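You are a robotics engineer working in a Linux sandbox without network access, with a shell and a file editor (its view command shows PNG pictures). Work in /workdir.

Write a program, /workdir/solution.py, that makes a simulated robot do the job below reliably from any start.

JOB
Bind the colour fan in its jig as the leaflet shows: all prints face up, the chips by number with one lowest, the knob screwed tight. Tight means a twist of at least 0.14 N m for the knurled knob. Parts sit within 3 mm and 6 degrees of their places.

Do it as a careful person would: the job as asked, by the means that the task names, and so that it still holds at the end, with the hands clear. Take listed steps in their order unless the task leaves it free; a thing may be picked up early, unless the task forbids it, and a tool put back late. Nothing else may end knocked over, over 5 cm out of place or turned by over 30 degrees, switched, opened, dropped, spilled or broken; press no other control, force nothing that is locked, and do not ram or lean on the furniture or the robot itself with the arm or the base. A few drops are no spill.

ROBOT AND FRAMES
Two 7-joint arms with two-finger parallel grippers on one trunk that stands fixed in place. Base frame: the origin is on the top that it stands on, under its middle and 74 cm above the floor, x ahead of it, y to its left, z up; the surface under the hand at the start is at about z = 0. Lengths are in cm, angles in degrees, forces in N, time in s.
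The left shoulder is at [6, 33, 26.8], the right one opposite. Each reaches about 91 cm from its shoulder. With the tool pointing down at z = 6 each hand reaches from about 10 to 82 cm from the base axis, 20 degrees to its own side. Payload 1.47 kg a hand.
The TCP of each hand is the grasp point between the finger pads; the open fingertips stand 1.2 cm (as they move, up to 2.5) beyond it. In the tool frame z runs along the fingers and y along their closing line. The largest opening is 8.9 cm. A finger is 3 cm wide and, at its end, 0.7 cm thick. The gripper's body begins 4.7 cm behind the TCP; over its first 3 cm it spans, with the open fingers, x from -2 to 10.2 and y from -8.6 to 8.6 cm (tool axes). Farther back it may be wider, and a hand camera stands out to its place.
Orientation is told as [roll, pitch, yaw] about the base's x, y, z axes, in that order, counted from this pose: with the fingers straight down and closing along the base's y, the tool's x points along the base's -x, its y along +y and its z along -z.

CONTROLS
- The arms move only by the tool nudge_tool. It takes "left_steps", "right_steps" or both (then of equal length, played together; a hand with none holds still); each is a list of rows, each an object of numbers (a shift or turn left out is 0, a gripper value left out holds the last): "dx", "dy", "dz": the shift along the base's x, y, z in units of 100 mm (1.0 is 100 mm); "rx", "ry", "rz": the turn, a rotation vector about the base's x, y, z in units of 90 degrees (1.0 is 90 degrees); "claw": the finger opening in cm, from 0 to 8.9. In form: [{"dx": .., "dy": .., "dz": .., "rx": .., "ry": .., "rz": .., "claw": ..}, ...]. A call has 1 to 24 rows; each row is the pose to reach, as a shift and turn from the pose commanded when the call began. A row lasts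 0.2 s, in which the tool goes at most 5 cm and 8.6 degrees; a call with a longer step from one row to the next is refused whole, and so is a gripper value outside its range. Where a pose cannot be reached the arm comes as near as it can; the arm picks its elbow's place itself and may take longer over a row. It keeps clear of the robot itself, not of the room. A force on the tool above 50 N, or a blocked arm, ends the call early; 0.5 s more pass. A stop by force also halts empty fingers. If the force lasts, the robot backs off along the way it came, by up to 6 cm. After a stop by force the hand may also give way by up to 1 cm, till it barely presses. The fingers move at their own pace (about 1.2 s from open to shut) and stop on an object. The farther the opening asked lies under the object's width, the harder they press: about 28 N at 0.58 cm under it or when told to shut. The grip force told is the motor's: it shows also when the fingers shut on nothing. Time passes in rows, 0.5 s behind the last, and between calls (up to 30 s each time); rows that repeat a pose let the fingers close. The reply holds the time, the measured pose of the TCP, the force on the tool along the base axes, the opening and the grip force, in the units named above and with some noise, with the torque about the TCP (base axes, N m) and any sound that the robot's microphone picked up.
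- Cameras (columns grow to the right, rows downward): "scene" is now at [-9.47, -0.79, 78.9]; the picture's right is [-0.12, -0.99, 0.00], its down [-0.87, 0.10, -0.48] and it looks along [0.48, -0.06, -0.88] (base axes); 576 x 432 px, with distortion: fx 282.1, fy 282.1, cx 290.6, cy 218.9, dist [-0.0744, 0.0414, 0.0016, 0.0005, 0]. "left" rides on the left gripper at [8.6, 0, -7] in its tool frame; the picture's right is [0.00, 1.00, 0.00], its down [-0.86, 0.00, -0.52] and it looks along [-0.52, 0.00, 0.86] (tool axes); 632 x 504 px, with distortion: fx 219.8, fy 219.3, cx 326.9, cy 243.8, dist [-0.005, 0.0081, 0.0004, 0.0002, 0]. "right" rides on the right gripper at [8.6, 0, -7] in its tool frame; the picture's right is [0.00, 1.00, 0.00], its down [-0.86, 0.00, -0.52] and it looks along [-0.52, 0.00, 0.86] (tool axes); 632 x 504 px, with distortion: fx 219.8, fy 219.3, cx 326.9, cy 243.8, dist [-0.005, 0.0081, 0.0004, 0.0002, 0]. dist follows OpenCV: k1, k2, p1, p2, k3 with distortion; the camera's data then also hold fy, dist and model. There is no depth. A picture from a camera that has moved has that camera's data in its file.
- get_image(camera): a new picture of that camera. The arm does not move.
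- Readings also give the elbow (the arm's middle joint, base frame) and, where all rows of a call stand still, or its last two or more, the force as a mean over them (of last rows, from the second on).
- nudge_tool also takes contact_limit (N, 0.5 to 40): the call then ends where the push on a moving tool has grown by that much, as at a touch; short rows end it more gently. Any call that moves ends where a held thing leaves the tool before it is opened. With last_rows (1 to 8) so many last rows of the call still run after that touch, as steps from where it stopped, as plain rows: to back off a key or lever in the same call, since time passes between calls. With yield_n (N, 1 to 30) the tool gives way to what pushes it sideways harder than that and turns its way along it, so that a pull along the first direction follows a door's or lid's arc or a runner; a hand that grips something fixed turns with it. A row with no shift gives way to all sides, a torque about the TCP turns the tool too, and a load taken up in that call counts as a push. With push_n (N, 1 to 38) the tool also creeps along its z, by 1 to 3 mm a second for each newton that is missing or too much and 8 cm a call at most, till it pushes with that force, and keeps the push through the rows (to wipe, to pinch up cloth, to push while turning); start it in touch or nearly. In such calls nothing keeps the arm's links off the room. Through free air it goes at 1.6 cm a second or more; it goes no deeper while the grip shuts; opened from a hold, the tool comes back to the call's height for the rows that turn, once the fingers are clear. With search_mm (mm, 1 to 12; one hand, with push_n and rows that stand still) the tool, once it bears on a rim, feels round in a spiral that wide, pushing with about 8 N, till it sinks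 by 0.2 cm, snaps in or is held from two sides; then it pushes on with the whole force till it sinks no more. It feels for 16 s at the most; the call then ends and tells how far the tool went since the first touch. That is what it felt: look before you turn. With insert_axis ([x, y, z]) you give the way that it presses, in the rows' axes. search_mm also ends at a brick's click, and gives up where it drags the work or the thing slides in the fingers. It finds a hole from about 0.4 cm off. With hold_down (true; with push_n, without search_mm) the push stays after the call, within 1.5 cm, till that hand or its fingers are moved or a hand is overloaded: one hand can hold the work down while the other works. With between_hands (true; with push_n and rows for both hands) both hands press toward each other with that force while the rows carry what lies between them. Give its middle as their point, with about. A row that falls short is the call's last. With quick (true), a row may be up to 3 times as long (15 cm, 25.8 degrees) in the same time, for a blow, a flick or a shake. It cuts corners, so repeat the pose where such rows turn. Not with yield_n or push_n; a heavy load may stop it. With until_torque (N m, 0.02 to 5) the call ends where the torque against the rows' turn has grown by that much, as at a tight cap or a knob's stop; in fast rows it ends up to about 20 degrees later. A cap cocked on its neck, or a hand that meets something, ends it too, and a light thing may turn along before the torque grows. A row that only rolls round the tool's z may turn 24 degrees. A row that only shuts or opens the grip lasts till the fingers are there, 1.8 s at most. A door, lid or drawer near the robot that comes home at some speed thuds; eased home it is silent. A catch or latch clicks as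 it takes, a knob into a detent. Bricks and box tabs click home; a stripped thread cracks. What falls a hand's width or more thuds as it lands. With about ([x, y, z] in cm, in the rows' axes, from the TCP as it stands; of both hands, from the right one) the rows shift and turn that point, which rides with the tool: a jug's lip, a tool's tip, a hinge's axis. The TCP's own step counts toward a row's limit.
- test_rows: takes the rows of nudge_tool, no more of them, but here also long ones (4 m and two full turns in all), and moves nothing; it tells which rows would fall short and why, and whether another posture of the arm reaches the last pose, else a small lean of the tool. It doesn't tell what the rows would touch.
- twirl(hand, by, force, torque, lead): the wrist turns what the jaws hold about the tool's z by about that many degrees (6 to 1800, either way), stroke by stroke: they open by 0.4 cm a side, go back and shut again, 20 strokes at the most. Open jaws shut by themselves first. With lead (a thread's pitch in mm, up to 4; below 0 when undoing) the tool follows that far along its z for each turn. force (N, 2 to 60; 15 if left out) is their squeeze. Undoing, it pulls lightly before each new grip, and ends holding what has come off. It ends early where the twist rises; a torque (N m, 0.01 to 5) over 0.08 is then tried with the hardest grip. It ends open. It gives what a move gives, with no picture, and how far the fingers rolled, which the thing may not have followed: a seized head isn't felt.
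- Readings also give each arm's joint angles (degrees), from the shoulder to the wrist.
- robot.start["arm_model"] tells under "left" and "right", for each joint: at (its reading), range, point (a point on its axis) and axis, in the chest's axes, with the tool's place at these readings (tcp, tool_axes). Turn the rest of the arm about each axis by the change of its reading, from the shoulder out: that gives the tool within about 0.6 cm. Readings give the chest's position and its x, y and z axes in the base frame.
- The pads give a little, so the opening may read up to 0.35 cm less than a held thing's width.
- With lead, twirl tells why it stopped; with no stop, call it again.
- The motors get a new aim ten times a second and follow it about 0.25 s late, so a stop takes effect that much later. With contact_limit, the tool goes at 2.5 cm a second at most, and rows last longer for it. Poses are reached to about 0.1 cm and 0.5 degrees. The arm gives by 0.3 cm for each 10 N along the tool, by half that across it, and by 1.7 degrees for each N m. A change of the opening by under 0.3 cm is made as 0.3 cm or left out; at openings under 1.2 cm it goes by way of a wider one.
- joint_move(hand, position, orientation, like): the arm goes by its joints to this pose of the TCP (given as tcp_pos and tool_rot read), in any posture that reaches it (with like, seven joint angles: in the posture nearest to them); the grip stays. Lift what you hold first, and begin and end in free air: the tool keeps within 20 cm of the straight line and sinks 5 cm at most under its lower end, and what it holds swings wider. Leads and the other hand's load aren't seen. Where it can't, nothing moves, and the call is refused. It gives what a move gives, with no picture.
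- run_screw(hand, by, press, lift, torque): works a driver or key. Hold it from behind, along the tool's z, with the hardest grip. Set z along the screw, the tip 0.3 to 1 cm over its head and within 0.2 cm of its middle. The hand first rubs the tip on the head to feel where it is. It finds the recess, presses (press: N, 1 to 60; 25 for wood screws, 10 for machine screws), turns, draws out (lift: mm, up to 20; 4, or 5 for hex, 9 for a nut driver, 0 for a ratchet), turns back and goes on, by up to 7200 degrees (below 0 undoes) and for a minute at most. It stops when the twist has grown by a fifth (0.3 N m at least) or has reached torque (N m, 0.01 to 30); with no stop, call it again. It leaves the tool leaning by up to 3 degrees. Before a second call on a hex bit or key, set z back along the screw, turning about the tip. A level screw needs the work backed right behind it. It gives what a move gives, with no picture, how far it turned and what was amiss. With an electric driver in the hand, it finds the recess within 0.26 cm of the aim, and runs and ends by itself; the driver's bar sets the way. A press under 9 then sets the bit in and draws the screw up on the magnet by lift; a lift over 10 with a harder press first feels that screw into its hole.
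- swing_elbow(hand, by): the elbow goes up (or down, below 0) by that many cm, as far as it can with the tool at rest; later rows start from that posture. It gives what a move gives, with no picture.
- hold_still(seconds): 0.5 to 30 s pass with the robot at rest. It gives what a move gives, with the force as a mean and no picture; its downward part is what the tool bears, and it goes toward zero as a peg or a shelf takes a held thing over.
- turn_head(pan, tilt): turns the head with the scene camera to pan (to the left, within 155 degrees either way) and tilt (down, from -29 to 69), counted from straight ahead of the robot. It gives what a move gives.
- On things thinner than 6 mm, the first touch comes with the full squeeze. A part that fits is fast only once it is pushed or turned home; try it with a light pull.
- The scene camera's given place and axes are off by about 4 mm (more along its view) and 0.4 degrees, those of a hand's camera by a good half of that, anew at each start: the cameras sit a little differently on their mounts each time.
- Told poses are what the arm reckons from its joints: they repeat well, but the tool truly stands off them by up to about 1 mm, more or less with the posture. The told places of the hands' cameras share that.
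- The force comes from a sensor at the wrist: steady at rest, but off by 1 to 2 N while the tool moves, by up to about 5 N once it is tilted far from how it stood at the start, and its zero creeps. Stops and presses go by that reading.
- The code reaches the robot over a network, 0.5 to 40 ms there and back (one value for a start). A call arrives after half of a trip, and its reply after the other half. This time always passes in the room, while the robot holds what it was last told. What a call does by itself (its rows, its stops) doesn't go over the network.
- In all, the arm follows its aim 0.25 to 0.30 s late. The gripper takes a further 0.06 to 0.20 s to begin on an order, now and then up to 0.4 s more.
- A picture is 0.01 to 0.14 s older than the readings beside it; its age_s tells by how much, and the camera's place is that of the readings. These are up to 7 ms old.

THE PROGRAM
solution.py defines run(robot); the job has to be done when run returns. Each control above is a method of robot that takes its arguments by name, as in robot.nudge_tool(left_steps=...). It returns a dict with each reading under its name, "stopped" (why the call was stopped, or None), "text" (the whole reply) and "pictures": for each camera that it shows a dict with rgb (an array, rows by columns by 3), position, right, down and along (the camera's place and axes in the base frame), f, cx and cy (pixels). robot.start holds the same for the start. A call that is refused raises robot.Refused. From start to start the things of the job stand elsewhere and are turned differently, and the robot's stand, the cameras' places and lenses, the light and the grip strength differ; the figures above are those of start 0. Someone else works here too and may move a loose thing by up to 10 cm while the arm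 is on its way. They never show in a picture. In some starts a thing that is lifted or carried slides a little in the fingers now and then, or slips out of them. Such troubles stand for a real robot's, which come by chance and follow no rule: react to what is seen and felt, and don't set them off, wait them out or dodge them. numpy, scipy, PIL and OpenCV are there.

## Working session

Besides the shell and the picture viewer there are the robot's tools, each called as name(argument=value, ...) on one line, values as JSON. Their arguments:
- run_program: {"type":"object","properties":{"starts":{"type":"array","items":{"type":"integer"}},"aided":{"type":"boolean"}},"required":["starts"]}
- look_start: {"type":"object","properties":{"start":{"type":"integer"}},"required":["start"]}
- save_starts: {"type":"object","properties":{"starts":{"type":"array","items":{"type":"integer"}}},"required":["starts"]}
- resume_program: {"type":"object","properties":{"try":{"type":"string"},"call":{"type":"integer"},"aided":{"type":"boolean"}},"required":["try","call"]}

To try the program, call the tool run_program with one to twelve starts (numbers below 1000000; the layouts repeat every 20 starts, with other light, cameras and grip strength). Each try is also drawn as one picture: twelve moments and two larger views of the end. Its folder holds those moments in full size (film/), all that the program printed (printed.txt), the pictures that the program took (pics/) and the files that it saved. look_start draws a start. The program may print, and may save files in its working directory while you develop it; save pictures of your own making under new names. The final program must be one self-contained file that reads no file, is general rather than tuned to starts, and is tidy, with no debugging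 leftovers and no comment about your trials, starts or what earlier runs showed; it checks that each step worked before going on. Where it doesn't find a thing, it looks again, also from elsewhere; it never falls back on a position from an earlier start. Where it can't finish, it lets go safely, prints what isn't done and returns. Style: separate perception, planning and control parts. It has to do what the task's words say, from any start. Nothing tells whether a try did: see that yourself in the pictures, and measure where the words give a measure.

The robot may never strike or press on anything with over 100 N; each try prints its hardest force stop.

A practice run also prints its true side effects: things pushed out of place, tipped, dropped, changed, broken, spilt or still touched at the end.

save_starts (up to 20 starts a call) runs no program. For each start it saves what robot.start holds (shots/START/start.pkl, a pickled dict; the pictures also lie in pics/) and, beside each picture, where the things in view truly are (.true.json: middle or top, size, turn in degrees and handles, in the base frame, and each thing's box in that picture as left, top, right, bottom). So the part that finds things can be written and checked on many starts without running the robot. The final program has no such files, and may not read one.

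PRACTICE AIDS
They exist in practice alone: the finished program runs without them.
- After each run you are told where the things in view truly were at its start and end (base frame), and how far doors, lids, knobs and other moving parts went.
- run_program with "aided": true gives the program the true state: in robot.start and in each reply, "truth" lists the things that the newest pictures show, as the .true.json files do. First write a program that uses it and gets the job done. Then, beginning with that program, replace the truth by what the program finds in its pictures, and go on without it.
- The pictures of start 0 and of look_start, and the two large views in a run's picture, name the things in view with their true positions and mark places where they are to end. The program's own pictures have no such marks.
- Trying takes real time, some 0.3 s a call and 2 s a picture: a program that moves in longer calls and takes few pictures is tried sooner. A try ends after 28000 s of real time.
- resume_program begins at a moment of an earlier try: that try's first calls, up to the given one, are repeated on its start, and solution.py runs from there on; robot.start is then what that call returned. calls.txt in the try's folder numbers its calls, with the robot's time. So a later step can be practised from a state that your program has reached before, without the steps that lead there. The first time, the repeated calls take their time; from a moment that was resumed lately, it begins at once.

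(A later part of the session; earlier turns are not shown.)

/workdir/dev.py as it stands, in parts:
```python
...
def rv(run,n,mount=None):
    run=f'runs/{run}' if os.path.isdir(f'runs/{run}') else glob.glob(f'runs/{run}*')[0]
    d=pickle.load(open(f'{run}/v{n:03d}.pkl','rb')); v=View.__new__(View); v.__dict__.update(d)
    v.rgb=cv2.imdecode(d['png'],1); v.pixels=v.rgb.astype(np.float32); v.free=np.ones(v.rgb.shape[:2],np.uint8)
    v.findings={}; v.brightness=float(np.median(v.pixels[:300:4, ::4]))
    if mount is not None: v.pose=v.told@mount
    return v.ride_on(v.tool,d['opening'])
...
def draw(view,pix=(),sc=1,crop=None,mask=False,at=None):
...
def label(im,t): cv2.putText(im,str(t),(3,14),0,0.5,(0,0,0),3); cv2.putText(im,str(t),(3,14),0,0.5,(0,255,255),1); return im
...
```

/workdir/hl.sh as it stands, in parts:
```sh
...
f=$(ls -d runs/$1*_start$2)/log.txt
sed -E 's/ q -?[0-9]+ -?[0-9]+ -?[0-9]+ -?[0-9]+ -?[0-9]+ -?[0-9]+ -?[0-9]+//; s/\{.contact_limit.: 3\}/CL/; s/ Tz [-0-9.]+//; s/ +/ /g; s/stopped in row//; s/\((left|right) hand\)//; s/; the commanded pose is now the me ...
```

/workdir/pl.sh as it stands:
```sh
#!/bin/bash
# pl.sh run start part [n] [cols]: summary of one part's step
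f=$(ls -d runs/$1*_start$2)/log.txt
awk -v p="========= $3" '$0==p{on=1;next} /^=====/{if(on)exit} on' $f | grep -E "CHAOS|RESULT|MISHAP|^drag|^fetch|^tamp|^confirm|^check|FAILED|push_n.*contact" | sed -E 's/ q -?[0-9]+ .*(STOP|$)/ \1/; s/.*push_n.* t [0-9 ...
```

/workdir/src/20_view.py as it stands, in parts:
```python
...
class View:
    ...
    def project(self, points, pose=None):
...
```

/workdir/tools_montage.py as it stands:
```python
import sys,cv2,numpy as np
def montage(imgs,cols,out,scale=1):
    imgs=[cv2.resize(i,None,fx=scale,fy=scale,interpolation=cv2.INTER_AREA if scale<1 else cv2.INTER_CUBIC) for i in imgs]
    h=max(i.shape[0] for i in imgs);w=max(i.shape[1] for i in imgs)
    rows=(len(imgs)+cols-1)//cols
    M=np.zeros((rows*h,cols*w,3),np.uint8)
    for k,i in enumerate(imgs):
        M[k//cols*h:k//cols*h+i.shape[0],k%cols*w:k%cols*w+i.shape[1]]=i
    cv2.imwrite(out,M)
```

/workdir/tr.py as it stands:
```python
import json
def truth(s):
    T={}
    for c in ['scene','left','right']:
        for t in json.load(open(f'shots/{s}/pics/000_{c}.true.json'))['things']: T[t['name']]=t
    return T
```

run_program(starts=[21,23,24,25,27,29,32,34])

```text
start 21: the program ran to its end; ended at 1958 s after 1065 calls; force stops 0; side effects: none; picture: runs/043_start21/film.png
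truly, at the start (base frame, cm): binding post middle [36.2, -28.5, 3.9], turned -90.0 degrees; back cover middle [38.2, 40.8, 2.2], turned -92.0 degrees; red chip middle [24.4, -15.4, 2.1], turned -90.0 degrees; orange chip middle [23.4, 28.2, 2.1], turned -92.0 degrees; yellow chip middle [38.6, -15.3, 2.1], turned -90.0 degrees; green chip middle [37.4, 21.0, 2.1], turned -92.0 degrees; teal chip middle [24.0, 41.4, 2.1], turned -92.0 degrees; blue chip middle [24.5, -28.6, 2.1], turned -90.0 degrees; purple chip middle [37.9, 34.2, 2.1], turned -92.0 degrees; pink chip middle [24.4, -8.8, 2.1], turned -90.0 degrees; brown chip middle [23.2, 21.6, 2.1], turned -92.0 degrees; grey chip middle [38.6, -8.7, 2.1], turned -90.0 degrees; silver chip middle [23.7, 34.8, 2.1], turned -92.0 degrees; white chip middle [37.6, 27.6, 2.1], turned -92.0 degrees; title cover middle [24.5, -22.0, 2.2], turned -90.0 degrees; nylon washer middle [35.7, -22.1, 2.1], turned -90.0 degrees
truly, at the end (base frame, cm): binding post middle [21.7, 4.0, 4.2], turned -92.0 degrees; back cover middle [25.7, 4.0, 2.1], turned -91.0 degrees; red chip middle [25.7, 4.0, 2.4], turned -90.0 degrees; orange chip middle [25.7, 4.0, 2.6], turned -90.0 degrees; yellow chip middle [25.7, 4.0, 2.9], turned -90.0 degrees; green chip middle [25.7, 4.0, 3.1], turned -90.0 degrees; teal chip middle [25.7, 4.0, 3.4], turned -91.0 degrees; blue chip middle [25.7, 4.0, 3.6], turned -90.0 degrees; purple chip middle [25.7, 4.0, 3.8], turned -90.0 degrees; pink chip middle [25.7, 4.0, 4.1], turned -90.0 degrees; brown chip middle [25.7, 4.0, 4.3], turned -90.0 degrees; grey chip middle [25.7, 4.0, 4.6], turned -90.0 degrees; silver chip middle [25.7, 4.0, 4.8], turned -90.0 degrees; white chip middle [25.7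, 4.0, 5.1], turned -90.0 degrees; title cover middle [25.7, 4.0, 5.3], turned -90.0 degrees; nylon washer middle [21.7, 4.0, 5.7], turned -90.0 degrees
back cover|68|calls|CHAOS
chip 1|122|calls|CHAOS
chip 2|69|calls|CHAOS
chip 3|238|calls|CHAOS|the fingers |the fingers 
title cover|122|calls|CHAOS|the fingers |the fingers 
knob|150|calls|CHAOS
The fan is bound and the knob is tight.
cpu 153 calls 1065 looks 289

start 23: the program ran to its end; ended at 732 s after 422 calls; force stops 0; side effects: none; picture: runs/043_start23/film.png
truly, at the start (base frame, cm): binding post middle [41.0, -28.4, 3.9], turned -90.0 degrees; back cover middle [38.7, 37.5, 2.2], turned -86.0 degrees; red chip middle [29.3, -15.2, 2.1], turned -90.0 degrees; orange chip middle [25.3, 23.4, 2.1], turned -86.0 degrees; yellow chip middle [43.5, -15.2, 2.1], turned -90.0 degrees; green chip middle [39.9, 17.7, 2.1], turned -86.0 degrees; teal chip middle [24.5, 36.6, 2.1], turned -86.0 degrees; blue chip middle [29.3, -28.4, 2.1], turned -90.0 degrees; purple chip middle [39.1, 30.9, 2.1], turned -86.0 degrees; pink chip middle [29.3, -8.6, 2.1], turned -90.0 degrees; brown chip middle [25.8, 16.8, 2.1], turned -86.0 degrees; grey chip middle [43.5, -8.6, 2.1], turned -90.0 degrees; silver chip middle [24.9, 30.0, 2.1], turned -86.0 degrees; white chip middle [39.5, 24.3, 2.1], turned -86.0 degrees; title cover middle [29.3, -21.8, 2.2], turned -90.0 degrees; nylon washer middle [40.5, -22.0, 2.1], turned -90.0 degrees
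truly, at the end (base frame, cm): binding post middle [43.0, 1.9, 0.6], turned 116.0 degrees; red chip middle [29.2, -15.9, 2.1], turned -82.0 degrees; orange chip middle [25.3, 23.4, 2.1], turned -86.0 degrees; yellow chip middle [43.5, -15.2, 2.1], turned -90.0 degrees; green chip middle [39.9, 17.7, 2.1], turned -86.0 degrees; teal chip middle [24.5, 36.6, 2.1], turned -86.0 degrees; blue chip middle [29.3, -28.4, 2.1], turned -90.0 degrees; purple chip middle [39.1, 30.9, 2.1], turned -86.0 degrees; pink chip middle [29.3, -8.6, 2.1], turned -90.0 degrees; brown chip middle [25.8, 16.8, 2.1], turned -86.0 degrees; grey chip middle [43.5, -8.6, 2.1], turned -90.0 degrees; silver chip middle [24.9, 30.0, 2.1], turned -86.0 degrees; white chip middle [39.5, 24.3, 2.1], turned -86.0 degrees; title cover middle [29.3, -21.8, 2.2], turned -90.0 degrees; nylon washer middle [40.5, -22.0, 2.1], turned -90.0 degrees; knurled knob middle [44.7, -33.8, 1.2], turned 170.0 degrees
post|375|calls|CHAOS|it is not wh|it slipped o|it is not wh|it is not wh|it is not wh
Stopped: CAP post. Not done: post, back cover, chip 1, chip 2, chip 3, chip 4, chip 5, chip 6, chip 7, chip 8, chip 9, chip 10, chip 11, chip 12, title cover, washer, knob.
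cpu 194 calls 422 looks 117

start 24: the program ran to its end; ended at 1738 s after 969 calls; force stops 0; side effects: none; picture: runs/043_start24/film.png
truly, at the start (base frame, cm): binding post middle [37.4, -31.4, 3.9], turned 83.0 degrees; back cover middle [36.6, 27.5, 2.2], turned -90.0 degrees; red chip middle [29.5, -25.3, 2.1], turned -90.0 degrees; orange chip middle [22.4, 14.2, 2.1], turned -90.0 degrees; yellow chip middle [43.7, -25.3, 2.1], turned -90.0 degrees; green chip middle [36.7, 7.7, 2.1], turned -90.0 degrees; teal chip middle [22.4, 27.4, 2.1], turned -90.0 degrees; blue chip middle [29.5, -38.5, 2.1], turned -90.0 degrees; purple chip middle [36.6, 20.9, 2.1], turned -90.0 degrees; pink chip middle [29.5, -18.7, 2.1], turned -90.0 degrees; brown chip middle [22.5, 7.6, 2.1], turned -90.0 degrees; grey chip middle [43.7, -18.7, 2.1], turned -90.0 degrees; silver chip middle [22.4, 20.8, 2.1], turned -90.0 degrees; white chip middle [36.6, 14.3, 2.1], turned -90.0 degrees; title cover middle [29.5, -31.9, 2.2], turned -90.0 degrees; nylon washer middle [40.7, -32.1, 2.1], turned -90.0 degrees
truly, at the end (base frame, cm): binding post middle [26.2, -6.3, 4.2], turned 88.0 degrees; back cover middle [30.1, -6.2, 2.1], turned -87.0 degrees; red chip middle [30.1, -6.2, 2.4], turned -88.0 degrees; orange chip middle [30.1, -6.2, 2.6], turned -88.0 degrees; yellow chip middle [30.1, -6.2, 2.9], turned -88.0 degrees; green chip middle [30.1, -6.2, 3.1], turned -88.0 degrees; teal chip middle [30.1, -6.2, 3.4], turned -88.0 degrees; blue chip middle [30.1, -6.2, 3.6], turned -88.0 degrees; purple chip middle [30.1, -6.2, 3.8], turned -88.0 degrees; pink chip middle [30.1, -6.2, 4.1], turned -88.0 degrees; brown chip middle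 [30.1, -6.2, 4.3], turned -88.0 degrees; grey chip middle [30.1, -6.2, 4.6], turned -88.0 degrees; silver chip middle [30.1, -6.2, 4.8], turned -88.0 degrees; white chip middle [30.2, -6.2, 5.1], turned -88.0 degrees; title cover middle [30.1, -6.2, 5.3], turned -88.0 degrees; nylon washer middle [26.2, -6.3, 5.7], turned -90.0 degrees
chip 2|68|calls|CHAOS
chip 8|233|calls|CHAOS|the fingers |the fingers |the fingers |the fingers 
chip 11|70|calls|CHAOS
chip 12|177|calls|CHAOS
The fan is bound and the knob is tight.
cpu 134 calls 969 looks 267

start 25: the program ran to its end; ended at 2748 s after 1553 calls; force stops 0; side effects: none; picture: runs/043_start25/film.png
truly, at the start (base frame, cm): binding post middle [41.0, -33.4, 3.9], turned -90.0 degrees; back cover middle [37.8, 34.5, 2.2], turned -81.0 degrees; red chip middle [29.3, -20.2, 2.1], turned -90.0 degrees; orange chip middle [25.8, 19.2, 2.1], turned -81.0 degrees; yellow chip middle [43.5, -20.2, 2.1], turned -90.0 degrees; green chip middle [40.9, 14.9, 2.1], turned -81.0 degrees; teal chip middle [23.7, 32.3, 2.1], turned -81.0 degrees; blue chip middle [29.3, -33.4, 2.1], turned -90.0 degrees; purple chip middle [38.8, 28.0, 2.1], turned -81.0 degrees; pink chip middle [29.3, -13.6, 2.1], turned -90.0 degrees; brown chip middle [26.8, 12.7, 2.1], turned -81.0 degrees; grey chip middle [43.5, -13.6, 2.1], turned -90.0 degrees; silver chip middle [24.8, 25.8, 2.1], turned -81.0 degrees; white chip middle [39.8, 21.5, 2.1], turned -81.0 degrees; title cover middle [29.3, -26.8, 2.2], turned -90.0 degrees; nylon washer middle [40.5, -27.0, 2.1], turned -90.0 degrees
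truly, at the end (base frame, cm): binding post middle [27.1, -1.1, 4.2], turned -91.0 degrees; back cover middle [31.0, -1.0, 2.1], turned -88.0 degrees; red chip middle [31.0, -1.0, 2.4], turned -88.0 degrees; orange chip middle [31.1, -1.0, 2.6], turned -88.0 degrees; yellow chip middle [31.0, -1.0, 2.9], turned -88.0 degrees; green chip middle [31.1, -0.9, 3.1], turned -88.0 degrees; teal chip middle [31.1, -1.1, 3.4], turned -88.0 degrees; blue chip middle [31.1, -1.0, 3.6], turned -88.0 degrees; purple chip middle [31.1, -1.0, 3.8], turned -88.0 degrees; pink chip middle [31.1, -1.0, 4.1], turned -88.0 degrees; brown chip middle [31.1, -1.0, 4.3], turned -87.0 degrees; grey chip middle [31.1, -1.0, 4.6], turned -88.0 degrees; silver chip middle [31.1, -1.0, 4.8], turned -87.0 degrees; white chip middle [31.1, -0.9, 5.1], turned -87.0 degrees; title cover middle [31.1, -1.0, 5.3], turned -88.0 degrees; nylon washer middle [27.1, -1.1, 5.7], turned 57.0 degrees
back cover|116|calls|CHAOS|the fingers 
chip 1|304|calls|CHAOS|the fingers |the fingers |the fingers |the fingers 
chip 4|85|calls|CHAOS|the fingers 
chip 5|136|calls|CHAOS|it slipped o
chip 7|159|calls|CHAOS|the fingers |the fingers |the fingers 
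chip 8|166|calls|it is not wh|CHAOS|the fingers |the fingers 
chip 9|75|calls|CHAOS
chip 11|67|calls|CHAOS
title cover|128|calls|CHAOS|the fingers 
washer|122|calls|CHAOS|the fingers 
The fan is bound and the knob is tight.
cpu 226 calls 1553 looks 443

start 27: the program ran to its end; ended at 2288 s after 1240 calls; force stops 1, the hardest at 50 N; side effects: none; picture: runs/043_start27/film.png
truly, at the start (base frame, cm): binding post middle [28.9, -24.6, 3.9], turned -107.0 degrees; back cover middle [41.0, 38.6, 2.2], turned -82.0 degrees; red chip middle [23.4, -14.6, 2.1], turned -103.0 degrees; orange chip middle [28.7, 23.6, 2.1], turned -82.0 degrees; yellow chip middle [37.2, -17.7, 2.1], turned -103.0 degrees; green chip middle [43.6, 18.9, 2.1], turned -82.0 degrees; teal chip middle [26.9, 36.7, 2.1], turned -82.0 degrees; blue chip middle [20.5, -27.5, 2.1], turned -103.0 degrees; purple chip middle [41.9, 32.0, 2.1], turned -82.0 degrees; pink chip middle [24.8, -8.2, 2.1], turned -103.0 degrees; brown chip middle [29.5, 17.1, 2.1], turned -82.0 degrees; grey chip middle [38.6, -11.3, 2.1], turned -103.0 degrees; silver chip middle [27.8, 30.2, 2.1], turned -82.0 degrees; white chip middle [42.7, 25.5, 2.1], turned -82.0 degrees; title cover middle [21.9, -21.1, 2.2], turned -103.0 degrees; nylon washer middle [32.8, -23.7, 2.1], turned -103.0 degrees
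truly, at the end (base frame, cm): binding post middle [27.0, 3.7, 4.2], turned -87.0 degrees; back cover middle [31.0, 3.9, 2.1], turned -86.0 degrees; red chip middle [31.0, 3.9, 2.4], turned -86.0 degrees; orange chip middle [31.0, 4.0, 2.6], turned -86.0 degrees; yellow chip middle [31.0, 3.9, 2.9], turned -86.0 degrees; green chip middle [31.0, 3.9, 3.1], turned -86.0 degrees; teal chip middle [31.0, 3.9, 3.4], turned -86.0 degrees; blue chip middle [31.0, 3.9, 3.6], turned -87.0 degrees; purple chip middle [31.1, 3.9, 3.8], turned -87.0 degrees; pink chip middle [31.0, 4.0, 4.1], turned -87.0 degrees; brown chip middle [31.1, 3.9, 4.3], turned -87.0 degrees; grey chip middle [31.0, 3.9, 4.6], turned -87.0 degrees; silver chip middle [31.0, 3.9, 4.8], turned -87.0 degrees; white chip middle [31.0, 3.9, 5.1], turned -86.0 degrees; title cover middle [31.0, 3.9, 5.3], turned -87.0 degrees; nylon washer middle [27.0, 3.7, 5.7], turned 101.0 degrees
chip 4|64|calls|CHAOS
chip 6|143|calls|CHAOS
chip 8|95|calls|CHAOS
chip 10|61|calls|CHAOS
chip 11|140|calls|CHAOS
washer|328|calls|CHAOS|the fingers |the fingers |the fingers 
knob|62|calls
The fan is bound and the knob is tight.
cpu 183 calls 1240 looks 323

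start 29: the program ran to its end; ended at 3213 s after 1814 calls; force stops 2, the hardest at 50 N; side effects: none; picture: runs/043_start29/film.png
truly, at the start (base frame, cm): binding post middle [35.8, -37.7, 3.9], turned -60.0 degrees; back cover middle [41.2, 29.1, 2.2], turned -89.0 degrees; red chip middle [23.4, -30.4, 2.1], turned -71.0 degrees; orange chip middle [27.1, 15.7, 2.1], turned -89.0 degrees; yellow chip middle [36.7, -25.7, 2.1], turned -71.0 degrees; green chip middle [41.4, 9.3, 2.1], turned -89.0 degrees; teal chip middle [27.0, 28.9, 2.1], turned -89.0 degrees; blue chip middle [27.8, -42.8, 2.1], turned -71.0 degrees; purple chip middle [41.2, 22.5, 2.1], turned -89.0 degrees; pink chip middle [21.2, -24.2, 2.1], turned -71.0 degrees; brown chip middle [27.2, 9.1, 2.1], turned -89.0 degrees; grey chip middle [34.5, -19.4, 2.1], turned -71.0 degrees; silver chip middle [27.0, 22.3, 2.1], turned -89.0 degrees; white chip middle [41.3, 15.9, 2.1], turned -89.0 degrees; title cover middle [25.6, -36.6, 2.2], turned -71.0 degrees; nylon washer middle [36.2, -33.1, 2.1], turned -71.0 degrees
truly, at the end (base frame, cm): binding post middle [26.7, -5.9, 4.2], turned 177.0 degrees; back cover middle [30.6, -5.9, 2.1], turned -90.0 degrees; red chip middle [30.7, -6.0, 2.4], turned -91.0 degrees; orange chip middle [30.7, -6.0, 2.6], turned -91.0 degrees; yellow chip middle [30.7, -6.0, 2.9], turned -91.0 degrees; green chip middle [30.7, -5.9, 3.1], turned -91.0 degrees; teal chip middle [30.6, -5.9, 3.4], turned -90.0 degrees; blue chip middle [30.6, -5.9, 3.6], turned -90.0 degrees; purple chip middle [30.7, -6.0, 3.8], turned -91.0 degrees; pink chip middle [30.7, -6.0, 4.1], turned -91.0 degrees; brown chip middle [30.7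, -5.9, 4.3], turned -90.0 degrees; grey chip middle [30.7, -5.9, 4.6], turned -90.0 degrees; silver chip middle [30.7, -5.9, 4.8], turned -90.0 degrees; white chip middle [30.7, -5.9, 5.1], turned -90.0 degrees; title cover middle [30.7, -5.9, 5.3], turned -90.0 degrees; nylon washer middle [26.7, -5.9, 5.7], turned 118.0 degrees
post|97|calls|CHAOS
chip 2|103|calls|CHAOS|the fingers 
chip 3|348|calls|it slipped o|the fingers |CHAOS|the fingers |the fingers |the fingers 
chip 5|128|calls|CHAOS|the fingers 
chip 6|183|calls|CHAOS|the fingers |the fingers |the fingers |the fingers |the fingers 
chip 7|292|calls|CHAOS|the fingers |the fingers |the fingers |the fingers |it slipped o
chip 10|171|calls|CHAOS|the fingers 
chip 12|125|calls|CHAOS|the fingers |the fingers |the fingers 
washer|98|calls|CHAOS
knob|103|calls|CHAOS
The fan is bound and the knob is tight.
cpu 247 calls 1814 looks 524

start 32: the program ran to its end; ended at 1927 s after 1102 calls; force stops 0; side effects: none; picture: runs/043_start32/film.png
truly, at the start (base frame, cm): binding post middle [30.3, -37.7, 3.9], turned -166.0 degrees; back cover middle [37.8, 27.5, 2.2], turned -99.0 degrees; red chip middle [22.1, -25.2, 2.1], turned -88.0 degrees; orange chip middle [21.6, 16.8, 2.1], turned -99.0 degrees; yellow chip middle [36.3, -24.7, 2.1], turned -88.0 degrees; green chip middle [34.5, 8.0, 2.1], turned -99.0 degrees; teal chip middle [23.8, 29.8, 2.1], turned -99.0 degrees; blue chip middle [22.6, -38.3, 2.1], turned -88.0 degrees; purple chip middle [36.7, 21.0, 2.1], turned -99.0 degrees; pink chip middle [21.9, -18.6, 2.1], turned -88.0 degrees; brown chip middle [20.5, 10.3, 2.1], turned -99.0 degrees; grey chip middle [36.1, -18.1, 2.1], turned -88.0 degrees; silver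 chip middle [22.7, 23.3, 2.1], turned -99.0 degrees; white chip middle [35.6, 14.5, 2.1], turned -99.0 degrees; title cover middle [22.4, -31.7, 2.2], turned -88.0 degrees; nylon washer middle [33.6, -31.6, 2.1], turned -88.0 degrees
truly, at the end (base frame, cm): binding post middle [22.1, -6.2, 4.2], turned -180.0 degrees; back cover middle [26.0, -6.1, 2.1], turned -88.0 degrees; red chip middle [26.1, -6.1, 2.4], turned -89.0 degrees; orange chip middle [26.0, -6.0, 2.6], turned -88.0 degrees; yellow chip middle [26.1, -6.1, 2.9], turned -89.0 degrees; green chip middle [26.1, -6.0, 3.1], turned -88.0 degrees; teal chip middle [26.1, -6.1, 3.4], turned -88.0 degrees; blue chip middle [26.1, -6.1, 3.6], turned -88.0 degrees; purple chip middle [26.1, -6.1, 3.8], turned -88.0 degrees; pink chip middle [26.0, -6.1, 4.1], turned -89.0 degrees; brown chip middle [26.0, -6.1, 4.3], turned -88.0 degrees; grey chip middle [26.1, -6.1, 4.6], turned -89.0 degrees; silver chip middle [26.0, -6.1, 4.8], turned -88.0 degrees; white chip middle [26.0, -6.1, 5.1], turned -88.0 degrees; title cover middle [26.1, -6.1, 5.3], turned -88.0 degrees; nylon washer middle [22.1, -6.2, 5.7], turned -87.0 degrees
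back cover|125|calls|CHAOS|the fingers |the fingers |the fingers 
chip 1|112|calls|CHAOS
chip 3|77|calls|it is not wh|CHAOS
chip 6|82|calls|it is not wh|CHAOS
chip 9|106|calls|CHAOS|the fingers |the fingers 
chip 10|160|calls|it is not wh|CHAOS|the fingers 
chip 12|65|calls|CHAOS
knob|100|calls|it is not wh
The fan is bound and the knob is tight.
cpu 177 calls 1102 looks 311

start 34: the program ran to its end; ended at 1669 s after 1021 calls; force stops 0; side effects: none; picture: runs/043_start34/film.png
truly, at the start (base frame, cm): binding post middle [29.0, -27.7, 3.9], turned 53.0 degrees; back cover middle [37.8, 38.7, 2.2], turned -102.0 degrees; red chip middle [18.3, -16.6, 2.1], turned -87.0 degrees; orange chip middle [21.1, 28.7, 2.1], turned -102.0 degrees; yellow chip middle [32.5, -15.8, 2.1], turned -87.0 degrees; green chip middle [33.6, 19.3, 2.1], turned -102.0 degrees; teal chip middle [23.9, 41.6, 2.1], turned -102.0 degrees; blue chip middle [19.0, -29.7, 2.1], turned -87.0 degrees; purple chip middle [36.4, 32.2, 2.1], turned -102.0 degrees; pink chip middle [18.0, -10.0, 2.1], turned -87.0 degrees; brown chip middle [19.7, 22.3, 2.1], turned -102.0 degrees; grey chip middle [32.2, -9.2, 2.1], turned -87.0 degrees; silver chip middle [22.5, 35.2, 2.1], turned -102.0 degrees; white chip middle [35.0, 25.8, 2.1], turned -102.0 degrees; title cover middle [18.7, -23.2, 2.2], turned -87.0 degrees; nylon washer middle [29.9, -22.8, 2.1], turned -87.0 degrees
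truly, at the end (base frame, cm): binding post middle [21.8, 3.7, 4.2], turned 88.0 degrees; back cover middle [25.7, 3.6, 2.2], turned -91.0 degrees; red chip middle [25.8, 3.6, 2.4], turned -91.0 degrees; orange chip middle [25.8, 3.6, 2.7], turned -91.0 degrees; yellow chip middle [25.7, 3.6, 2.9], turned -92.0 degrees; green chip middle [25.7, 3.6, 3.1], turned -92.0 degrees; teal chip middle [25.8, 3.6, 3.4], turned -92.0 degrees; blue chip middle [25.8, 3.7, 3.6], turned -92.0 degrees; purple chip middle [25.8, 3.6, 3.9], turned -91.0 degrees; pink chip middle [25.8, 3.7, 4.1], turned -91.0 degrees; brown chip middle [25.8, 3.7, 4.4], turned -91.0 degrees; grey chip middle [37.3, 0.0, 0.1], turned -42.0 degrees; silver chip middle [22.5, 35.2, 2.1], turned -102.0 degrees; white chip middle [35.0, 25.8, 2.1], turned -102.0 degrees; title cover middle [18.7, -23.2, 2.2], turned -87.0 degrees; nylon washer middle [29.9, -22.8, 2.1], turned -87.0 degrees
post|68|calls|CHAOS
chip 1|104|calls|CHAOS|the fingers 
chip 3|186|calls|CHAOS
chip 5|112|calls|CHAOS|the fingers 
chip 10|367|calls|CHAOS|the fingers |it slipped o|it slipped o|it slipped o|it slipped o|it slipped o|it slipped o|it slipped o|it slipped o|it slipped o|it slipped o|it slipped o
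Stopped: CAP chip 10. Not done: chip 10, chip 11, chip 12, title cover, washer, knob.
cpu 182 calls 1021 looks 292
```

```bash
cd /workdir && ./pl.sh 043 34 "chip 10" 22 140; awk '/========= chip 10/{on=1} on' runs/043_start34/log.txt | grep -B9 -m2 "it slipped" | sed -E 's/ q -?[0-9]+ -?[0-9]+ -?[0-9]+ -?[0-9]+ -?[0-9]+ -?[0-9]+ -?[0-9]+//; s/ +/ /g; s/\{.contact_limit.: 3\}/CL/; s/stopped in row//' | cut -c1-190 | tail -10; echo; ./pl.sh 043 23 "post" 40 140
```

```text
fetch right take (32.57 -9.21 4.15 | 180 0 3.1) leave (26.53 3.95 7.21 | 180 0 1.7)
confirm (32.12 -9.24 2.24 | 0 0 3.2) 1.0
CHAOS drop (1.12 -3.46 8.05 | -0.2 -0.1 0.4)
MISHAP CHAOS
RESULT (3.00 -7.69 0.24 | 0 0 1.1) 0.95
drag right (29.56 -3.65 2.74 | 180 0 93.2) [[0.0, 0], [8.99, 0.33], [-0.15, 4.19]]
   end 34.09 -3.47 2.65  F -2.3 0.4 4.5
   end 38.6 -3.3 2.65  F -2.1 0.5 4.7
   end 38.43 0.83 2.65  F 0.8 -1.1 3.2
RESULT (12.12 -5.13 0.24 | 0 0 28.1) 0.97
fetch right take (38.93 -0.51 2.15 | 180 0 -149.7) leave (26.44 3.93 7.21 | 180 0 -178.2)
confirm (38.53 -0.69 0.24 | 0 0 30.1) 0.99
MISHAP the fingers did not get hold of it
RESULT (12.01 -4.90 0.24 | 0 0 31.3) 0.96
fetch right take (37.79 -0.92 2.15 | 180 0 33.5) leave (25.24 3.89 7.21 | 180 0 1.8)
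confirm (38.38 -0.55 0.24 | 0 0 33.4) 0.99
MISHAP it slipped out of the fingers
RESULT (11.89 -4.88 0.24 | 0 0 32.6) 0.95
fetch left take (39.90 0.61 2.15 | 180 0 -145.2) leave (38.76 2.38 2.50 | 180 0 92.2)
confirm (38.36 -0.48 0.24 | 0 0 35.0) 0.88
MISHAP it slipped out of the fingers
RESULT (11.89 -4.80 0.24 | 0 0 33.7) 0.96
 #744 l joint t 1253.1 39.89 0.57 14.0 | 0.2 -0.2 34.6 F -0.3 0.1 0.2 Tz 0.0 gap 5.11 0.0 
 #745 l nudge t 1254.5 39.89 0.62 6.62 | 0.0 0.3 34.8 F -0.3 -0.3 0.0 Tz 0.0 gap 5.11 0.0 
fetch left (38.26 -0.53 0.24 | 0.0 0.0 34.8) take (39.90 0.61 2.15 | 180.0 0.0 -145.2) leave (38.76 2.38 2.50 | 180.0 0.0 92.2)
 #746 look left v208 
confirm chip 10 (38.26 -0.53 0.24 | 0.0 0.0 34.8) -> (38.36 -0.48 0.24 | 0.0 0.0 35.0) 0.88
 #747 l nudge t 1255.5 39.98 0.7 5.31 | -0.3 0.0 35.3 F -0.3 -0.3 0.0 Tz 0.0 gap 5.11 0.0 
 #748 l nudge CL t 1259.5 40.09 0.61 2.32 | 0.0 -0.2 35.0 F -0.1 -0.4 0.5 Tz 0.0 gap 5.11 0.2 STOP  17 (left hand): TOUCH 
 #749 l nudge t 1261.6 40.11 0.59 2.49 | 0.1 -0.2 34.5 F -1.6 1.2 5.3 Tz -0.16 gap 3.64 18.5 
 #750 l nudge t 1262.4 40.0 0.68 6.76 | 0.0 -0.2 34.8 F -0.2 -0.1 0.1 Tz -0.01 gap 3.17 0.1 STOP  2 (left hand): the held thing left the tool; the commanded pose is now the measured one 
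MISHAP chip 10 it slipped out of the fingers

RESULT post (9.90 -32.53 1.20 | 0 0 -0.3) 0.83
fetch right take (40.99 -28.43 6.20 | 180 0 -0.2) leave (26.68 3.99 7.10 | 180 0 -0.3)
confirm (40.96 -28.43 1.20 | 0 0 1.0) 0.8
CHAOS drop post (-2.21 -4.31 7.80 | 0.1 0.1 0.2)
MISHAP post CHAOS
RESULT post (2.91 -11.76 0.89 | -8.9 -21.2 -3.5) 0.42
RESULT post (2.94 -13.72 1.95 | 0 0 89.7) 0.49
RESULT post (3.01 -31.58 3.08 | 123.9 4.0 -96.6) 0.49
RESULT post (2.93 -33.20 2.03 | 0 0 -92.0) 0.49
RESULT post (1.16 -11.66 2.03 | 11.4 -3.0 -1.6) 0.43
RESULT post (3.79 -12.14 0.20 | 93.9 -29.7 -92.5) 0.53
RESULT post (2.61 -11.56 1.20 | 0 0 -1.8) 0.43
RESULT post (2.96 -13.66 2.07 | 0 0 88.0) 0.49
RESULT post (-5.46 0.42 1.74 | 87.1 -7.6 94.5) 0.46
RESULT post (5.57 -0.43 5.10 | 0 0 89.8) 0.4
RESULT post (-3.05 -17.31 2.77 | 91.4 -32.6 -45.9) 0.71
fetch right take (25.60 -15.64 4.70 | 180 0 45.0) leave (43.54 0.70 3.04 | 180 0 90.1)
confirm (28.04 -13.29 2.81 | 91.2 -32.6 -45.3) 0.78
RESULT post (12.98 -0.21 0.85 | 91.9 -6.8 -6.6) 0.61
fetch left take (43.53 -0.46 3.12 | -180 23.0 -96.3) leave (43.53 6.14 4.56 | 180 -64.0 -89.9)
confirm (44.27 3.53 0.87 | 92.3 -6.7 -10.3) 0.22
MISHAP post it is not where it was seen
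RESULT post (12.82 -0.16 0.86 | 101.5 -80.3 -14.5) 0.66
fetch right take (43.57 -1.51 2.91 | 180 -55.2 87.0) leave (43.53 6.06 5.52 | 180 34.0 90.1)
confirm (44.00 3.96 0.84 | 97.0 -80.3 -14.4) 0.68
MISHAP post it slipped out of the fingers
RESULT post (21.23 -7.24 2.04 | 80.5 -9.0 -2.8) 0.44
RESULT post (21.49 -8.62 0.25 | 9.4 5.2 -0.3) 0.45
RESULT post (3.69 -24.87 2.63 | 92.4 -14.0 -91.4) 0.56
RESULT post (4.11 -25.07 1.77 | 80.6 1.3 -93.9) 0.65
fetch right take (31.84 -20.78 4.32 | 180 0 176.5) leave (43.52 7.45 3.36 | 180 0 90.1)
confirm (35.06 -20.82 1.79 | 80.6 1.5 -92.7) 0.37
MISHAP post it is not where it was seen
RESULT post (4.12 -24.84 1.91 | 81.4 3.4 -90.7) 0.61
fetch right take (31.83 -20.76 4.42 | 180 0 180) leave (43.52 7.46 3.35 | 180 0 90.1)
confirm (35.08 -20.81 1.92 | 81.2 3.1 -92.7) 0.35
MISHAP post it is not where it was seen
RESULT post (4.11 -25.05 1.82 | 80.6 -9.2 -91.7) 0.64
fetch right take (31.84 -20.79 4.37 | 180 0 176.9) leave (43.52 7.45 3.46 | 180 0 90.1)
confirm (35.21 -20.78 1.78 | 80.0 -8.6 -88.1) 0.3
```

```bash
cd /workdir && grep -H -B3 "passed its limit" runs/043*/log.txt | sed -E 's/ q -?[0-9]+ -?[0-9]+ -?[0-9]+ -?[0-9]+ -?[0-9]+ -?[0-9]+ -?[0-9]+//; s/ +/ /g; s/\{.push_n.: 4.0, .contact_limit.: 16.0\}/DRAW/; s/\{.contact_limit.: 3\}/CL/; s/stopped in row//; s/.log.txt//; s/runs.043_//; s/the force on the tool passed its limit//' | cut -c1-170
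```

```text
start27- #686 l nudge CL t 1200.4 22.07 10.19 2.44 | 0.1 -0.1 -177.0 F 1.2 -0.5 1.4 Tz -0.01 gap 0.0 23.1 STOP  15 (left hand): TOUCH 
start27- #687 l nudge {'push_n': 4.0} t 1201.7 22.07 10.18 2.43 | 0.1 -0.1 -177.0 F 0.4 0.4 4.5 Tz 0.0 gap 0.0 22.9 
start27-bear 0.01 [0.11, 0.19, -0.01] [0.12, 0.19, 0.0]
start27: #688 l nudge DRAW t 1202.9 22.57 10.23 2.45 | 0.1 -0.1 -177.0 F 1.2 0.3 2.8 Tz 0.01 gap 0.0 22.2 STOP  4 (left hand):  at 50 N (the readings are from after the s
--
start29- #313 r nudge CL t 506.2 25.49 -12.66 2.55 | 0.1 0.1 -180.0 F 0.0 -0.1 0.0 Tz 0.02 gap 0.0 22.9 STOP  19 (right hand): TOUCH 
start29- #314 r nudge {'push_n': 4.0} t 507.6 25.5 -12.65 2.55 | 0.1 0.1 -180.0 F -1.0 -1.2 3.4 Tz 0.04 gap 0.0 23.0 
start29-bear 0.03 [-0.02, -0.01, 0.02] [0.01, -0.01, 0.04]
start29: #315 r nudge DRAW t 508.9 26.4 -12.6 2.57 | 0.0 -0.1 -180.0 F -0.8 -0.2 2.3 Tz 0.02 gap 0.0 0.0 STOP  5 (right hand):  at 50 N (the readings are from after the s
--
start29- #355 r nudge CL t 582.3 23.78 -12.54 2.54 | -0.4 -0.1 179.2 F -0.7 -0.6 1.2 Tz 0.02 gap 0.0 20.7 STOP  18 (right hand): TOUCH stops so far: 1, the hardest at 50 
start29- #356 r nudge {'push_n': 4.0} t 583.6 23.79 -12.53 2.54 | -0.5 -0.1 179.2 F -1.3 -1.2 3.6 Tz 0.03 gap 0.0 21.0 stops so far: 1, the hardest at 50 N
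start29-bear -0.01 [-0.02, -0.06, 0.02] [-0.03, -0.05, 0.03]
start29: #357 r nudge DRAW t 585.0 24.47 -12.53 2.56 | -0.4 -0.1 179.2 F -0.6 -0.3 0.0 Tz 0.02 gap 0.0 20.7 STOP  4 (right hand):  at 50 N (the readings are from after th
```

```bash
cd /workdir && ./pl.sh 043 34 "chip 10" 90 110 | tail -n +22 | grep -v "^confirm" | cut -c1-100 | head -44; python3 - <<'E'
from dev import *
ims=[]
for run,ns in (('043_start34',(205,206,207,208)),):
    for n in ns:
        v=rv(run,n); ims.append(label(v.rgb[40:420,130:510,::-1].copy(),f'{run} {n}'))
cv2.imwrite('/tmp/a.png',np.hstack(ims))
E
```

```text
RESULT (11.89 -4.80 0.24 | 0 0 33.7) 0.96
drag right (38.25 -0.45 2.74 | 180 0 125.8) [[-0.11, 3.0]]
   end 38.24 2.44 2.66  F -0.6 -1.7 3.5
RESULT (11.85 -4.29 0.24 | 0 0 38.6) 0.98
fetch right take (38.63 0.51 2.15 | 180 0 41.1) leave (26.48 3.99 7.21 | 180 0 2.1)
MISHAP it slipped out of the fingers
RESULT (11.82 -4.14 0.24 | 0 0 40.0) 0.96
fetch right take (38.51 0.56 2.15 | 180 0 42.2) leave (26.42 3.94 7.21 | 180 0 1.8)
MISHAP it slipped out of the fingers
RESULT (11.71 -4.00 0.24 | 0 0 41.8) 0.96
fetch left take (37.97 0.21 2.15 | -180 0 -136.6) leave (38.65 4.23 2.50 | 180 0 91.7)
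MISHAP it slipped out of the fingers
RESULT (11.66 -3.88 0.24 | 0 0 43.3) 0.97
drag right (37.92 0.33 2.74 | 180 0 135.0) [[0.09, -3.0]]
   end 38.14 -2.37 2.67  F -0.9 2.8 3.7
RESULT (11.68 -3.99 0.24 | 0 0 42.2) 0.97
fetch right take (37.44 -0.27 2.15 | 180 0 43.9) leave (25.21 3.87 7.21 | 180 0 1.3)
MISHAP it slipped out of the fingers
RESULT (11.59 -3.81 0.24 | 0 0 43.8) 0.97
fetch right take (38.95 1.31 2.15 | 180 0 44.6) leave (27.55 3.79 7.21 | 180 0 0.5)
MISHAP it slipped out of the fingers
RESULT (11.53 -3.69 0.24 | 0 0 45.2) 0.97
fetch right take (38.99 1.48 2.15 | 180 0 45.5) leave (38.53 5.74 2.50 | 180 0 90.2)
MISHAP it slipped out of the fingers
RESULT (11.47 -3.72 0.24 | 0 0 45.7) 0.97
drag right (38.38 -0.81 2.74 | 180 0 136.0) [[-3.0, -0.01]]
   end 35.7 -0.75 2.66  F 2.2 0 4.3
RESULT (11.52 -3.61 0.24 | 0 0 46.2) 0.98
fetch right take (37.84 0.39 2.15 | 180 0 46.1) leave (26.24 3.68 7.21 | 180 0 -0.5)
MISHAP it slipped out of the fingers
RESULT (11.44 -3.70 0.24 | 0 0 46.4) 0.96
fetch right take (38.59 1.16 2.15 | 180 0 46.3) leave (27.44 3.67 7.21 | 180 0 -0.5)
MISHAP it slipped out of the fingers
RESULT (11.45 -3.48 0.24 | 0 0 48.1) 0.93
fetch left take (38.70 1.40 2.15 | -180 0 -132.7) leave (38.41 1.39 2.50 | 180 0 89.2)
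MISHAP it slipped out of the fingers
```

View /tmp/a.png

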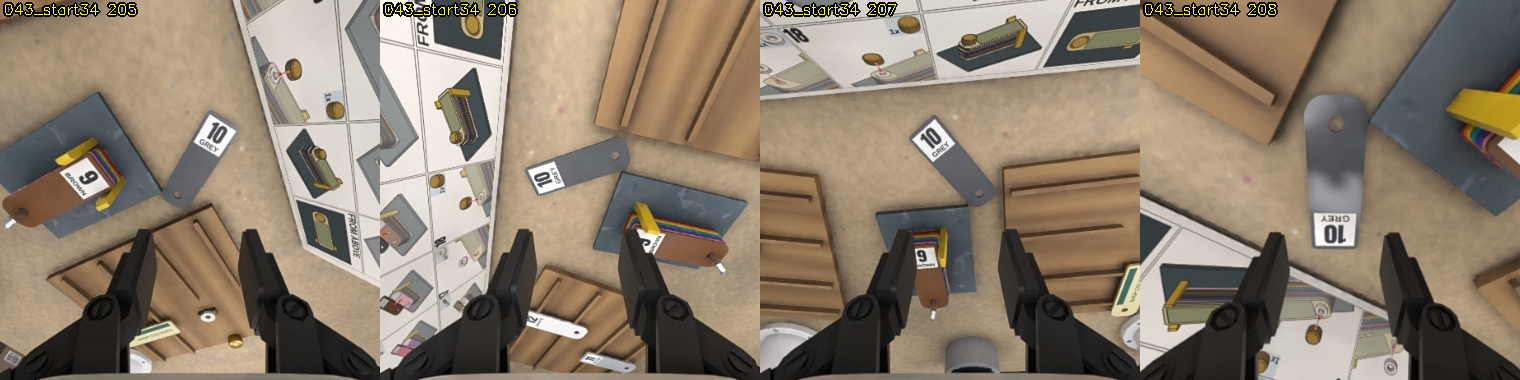

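```bash
cd /workdir && grep -nE "look|RESULT|MISHAP|^fetch|^confirm" runs/043_start23/log.txt | awk '/RESULT post \(12.98/{on=1} {a[NR]=$0} on&&!s{s=NR} END{for(i=s-4;i<s+34;i++)print a[i]}' | sed -E 's/^[0-9]+: *//' | cut -c1-120 | tr '\n' ';' | sed -E 's/#[0-9]+ look //g' | fold -w 200
```

```text
right v072 ;right v073 ;right v074 ;right v075 ;RESULT post (12.98 -0.21 0.85 | 91.9 -6.8 -6.6) 0.61;fetch left (44.01 3.89 0.85 | 91.9 -6.8 -6.5) take (43.53 -0.46 3.12 | -180.0 23.0 -96.3) leave (43
.53 6.14 4.56 | 180.0;left v076 ;confirm post (44.01 3.89 0.85 | 91.9 -6.8 -6.5) -> (44.27 3.53 0.87 | 92.3 -6.7 -10.3) 0.22;MISHAP post it is not where it was seen;left v077 ;left v078 ;left v079 ;ri
ght v080 ;right v081 ;right v082 ;RESULT post (12.82 -0.16 0.86 | 101.5 -80.3 -14.5) 0.66;fetch right (43.85 3.94 0.86 | 101.5 -80.3 -14.4) take (43.57 -1.51 2.91 | 180.0 -55.2 87.0) leave (43.53 6.06
 5.52 | 18;right v083 ;confirm post (43.85 3.94 0.86 | 101.5 -80.3 -14.4) -> (44.00 3.96 0.84 | 97.0 -80.3 -14.4) 0.68;MISHAP post it slipped out of the fingers;right v084 ;right v085 ;right v086 ;rig
ht v087 ;right v088 ;right v089 ;RESULT post (21.23 -7.24 2.04 | 80.5 -9.0 -2.8) 0.44;right v090 ;right v091 ;right v092 ;RESULT post (21.49 -8.62 0.25 | 9.4 5.2 -0.3) 0.45;right v093 ;right v094 ;rig
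ht v095 ;right v096 ;RESULT post (3.69 -24.87 2.63 | 92.4 -14.0 -91.4) 0.56;right v097 ;right v098 ;
```

```bash
cd /workdir && python3 - <<'E'
from dev import *
ims=[]
for n in (73,74,75,76,83,87,88,89):
    v=rv('043_start23',n); c=v.project(np.array([[43.5,1.5,0.5]]))[0]
    ims.append(label(cv2.resize(draw(v,[c[None]],2,(95,85),at=c),(380,340)),n))
cv2.imwrite('/tmp/a.png',np.vstack([np.hstack(ims[:4]),np.hstack(ims[4:])]))
E
awk '/confirm post \(43.85/{on=1} on' runs/043_start23/log.txt | head -9 | sed -E 's/ q -?[0-9]+ -?[0-9]+ -?[0-9]+ -?[0-9]+ -?[0-9]+ -?[0-9]+ -?[0-9]+//; s/ +/ /g; s/\{.contact_limit.: 3\}/CL/; s/stopped in row//' | cut -c1-170
```

```text
confirm post (43.85 3.94 0.86 | 101.5 -80.3 -14.4) -> (44.00 3.96 0.84 | 97.0 -80.3 -14.4) 0.68
 #301 r nudge t 508.1 43.22 -1.45 5.4 | -0.5 55.2 -97.8 F 2.6 2.2 -3.7 Tz 0.29 gap 2.99 0.1 
 #302 r nudge CL t 511.5 43.35 -1.49 2.95 | -0.4 55.2 -97.8 F 3.0 2.0 -3.4 Tz 0.33 gap 2.99 0.0 
 #303 r nudge t 513.0 43.34 -1.49 2.94 | 0.4 55.0 -97.1 F 2.7 1.8 -3.4 Tz 0.31 gap 0.82 28.9 
 #304 r nudge t 514.1 43.26 -1.46 10.89 | 0.4 54.9 -97.2 F 3.1 2.0 -3.9 Tz 0.34 gap 0.0 22.4 STOP  3 (right hand): the held thing left the tool; the commanded pose is now
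MISHAP post it slipped out of the fingers
 #305 r nudge t 515.4 43.27 -1.44 10.9 | 0.4 54.9 -97.1 F 3.0 2.2 -3.6 Tz 0.32 gap 2.01 0.1 
 #306 r nudge t 516.4 43.2 -1.45 13.96 | 0.5 54.9 -97.1 F 3.0 2.4 -3.8 Tz 0.32 gap 2.01 0.1 
 #307 r joint t 519.7 30.87 4.02 16.06 | -0.2 0.1 -115.5 F 0.6 0.2 -1.2 Tz 0.01 gap 2.01 0.0 
```

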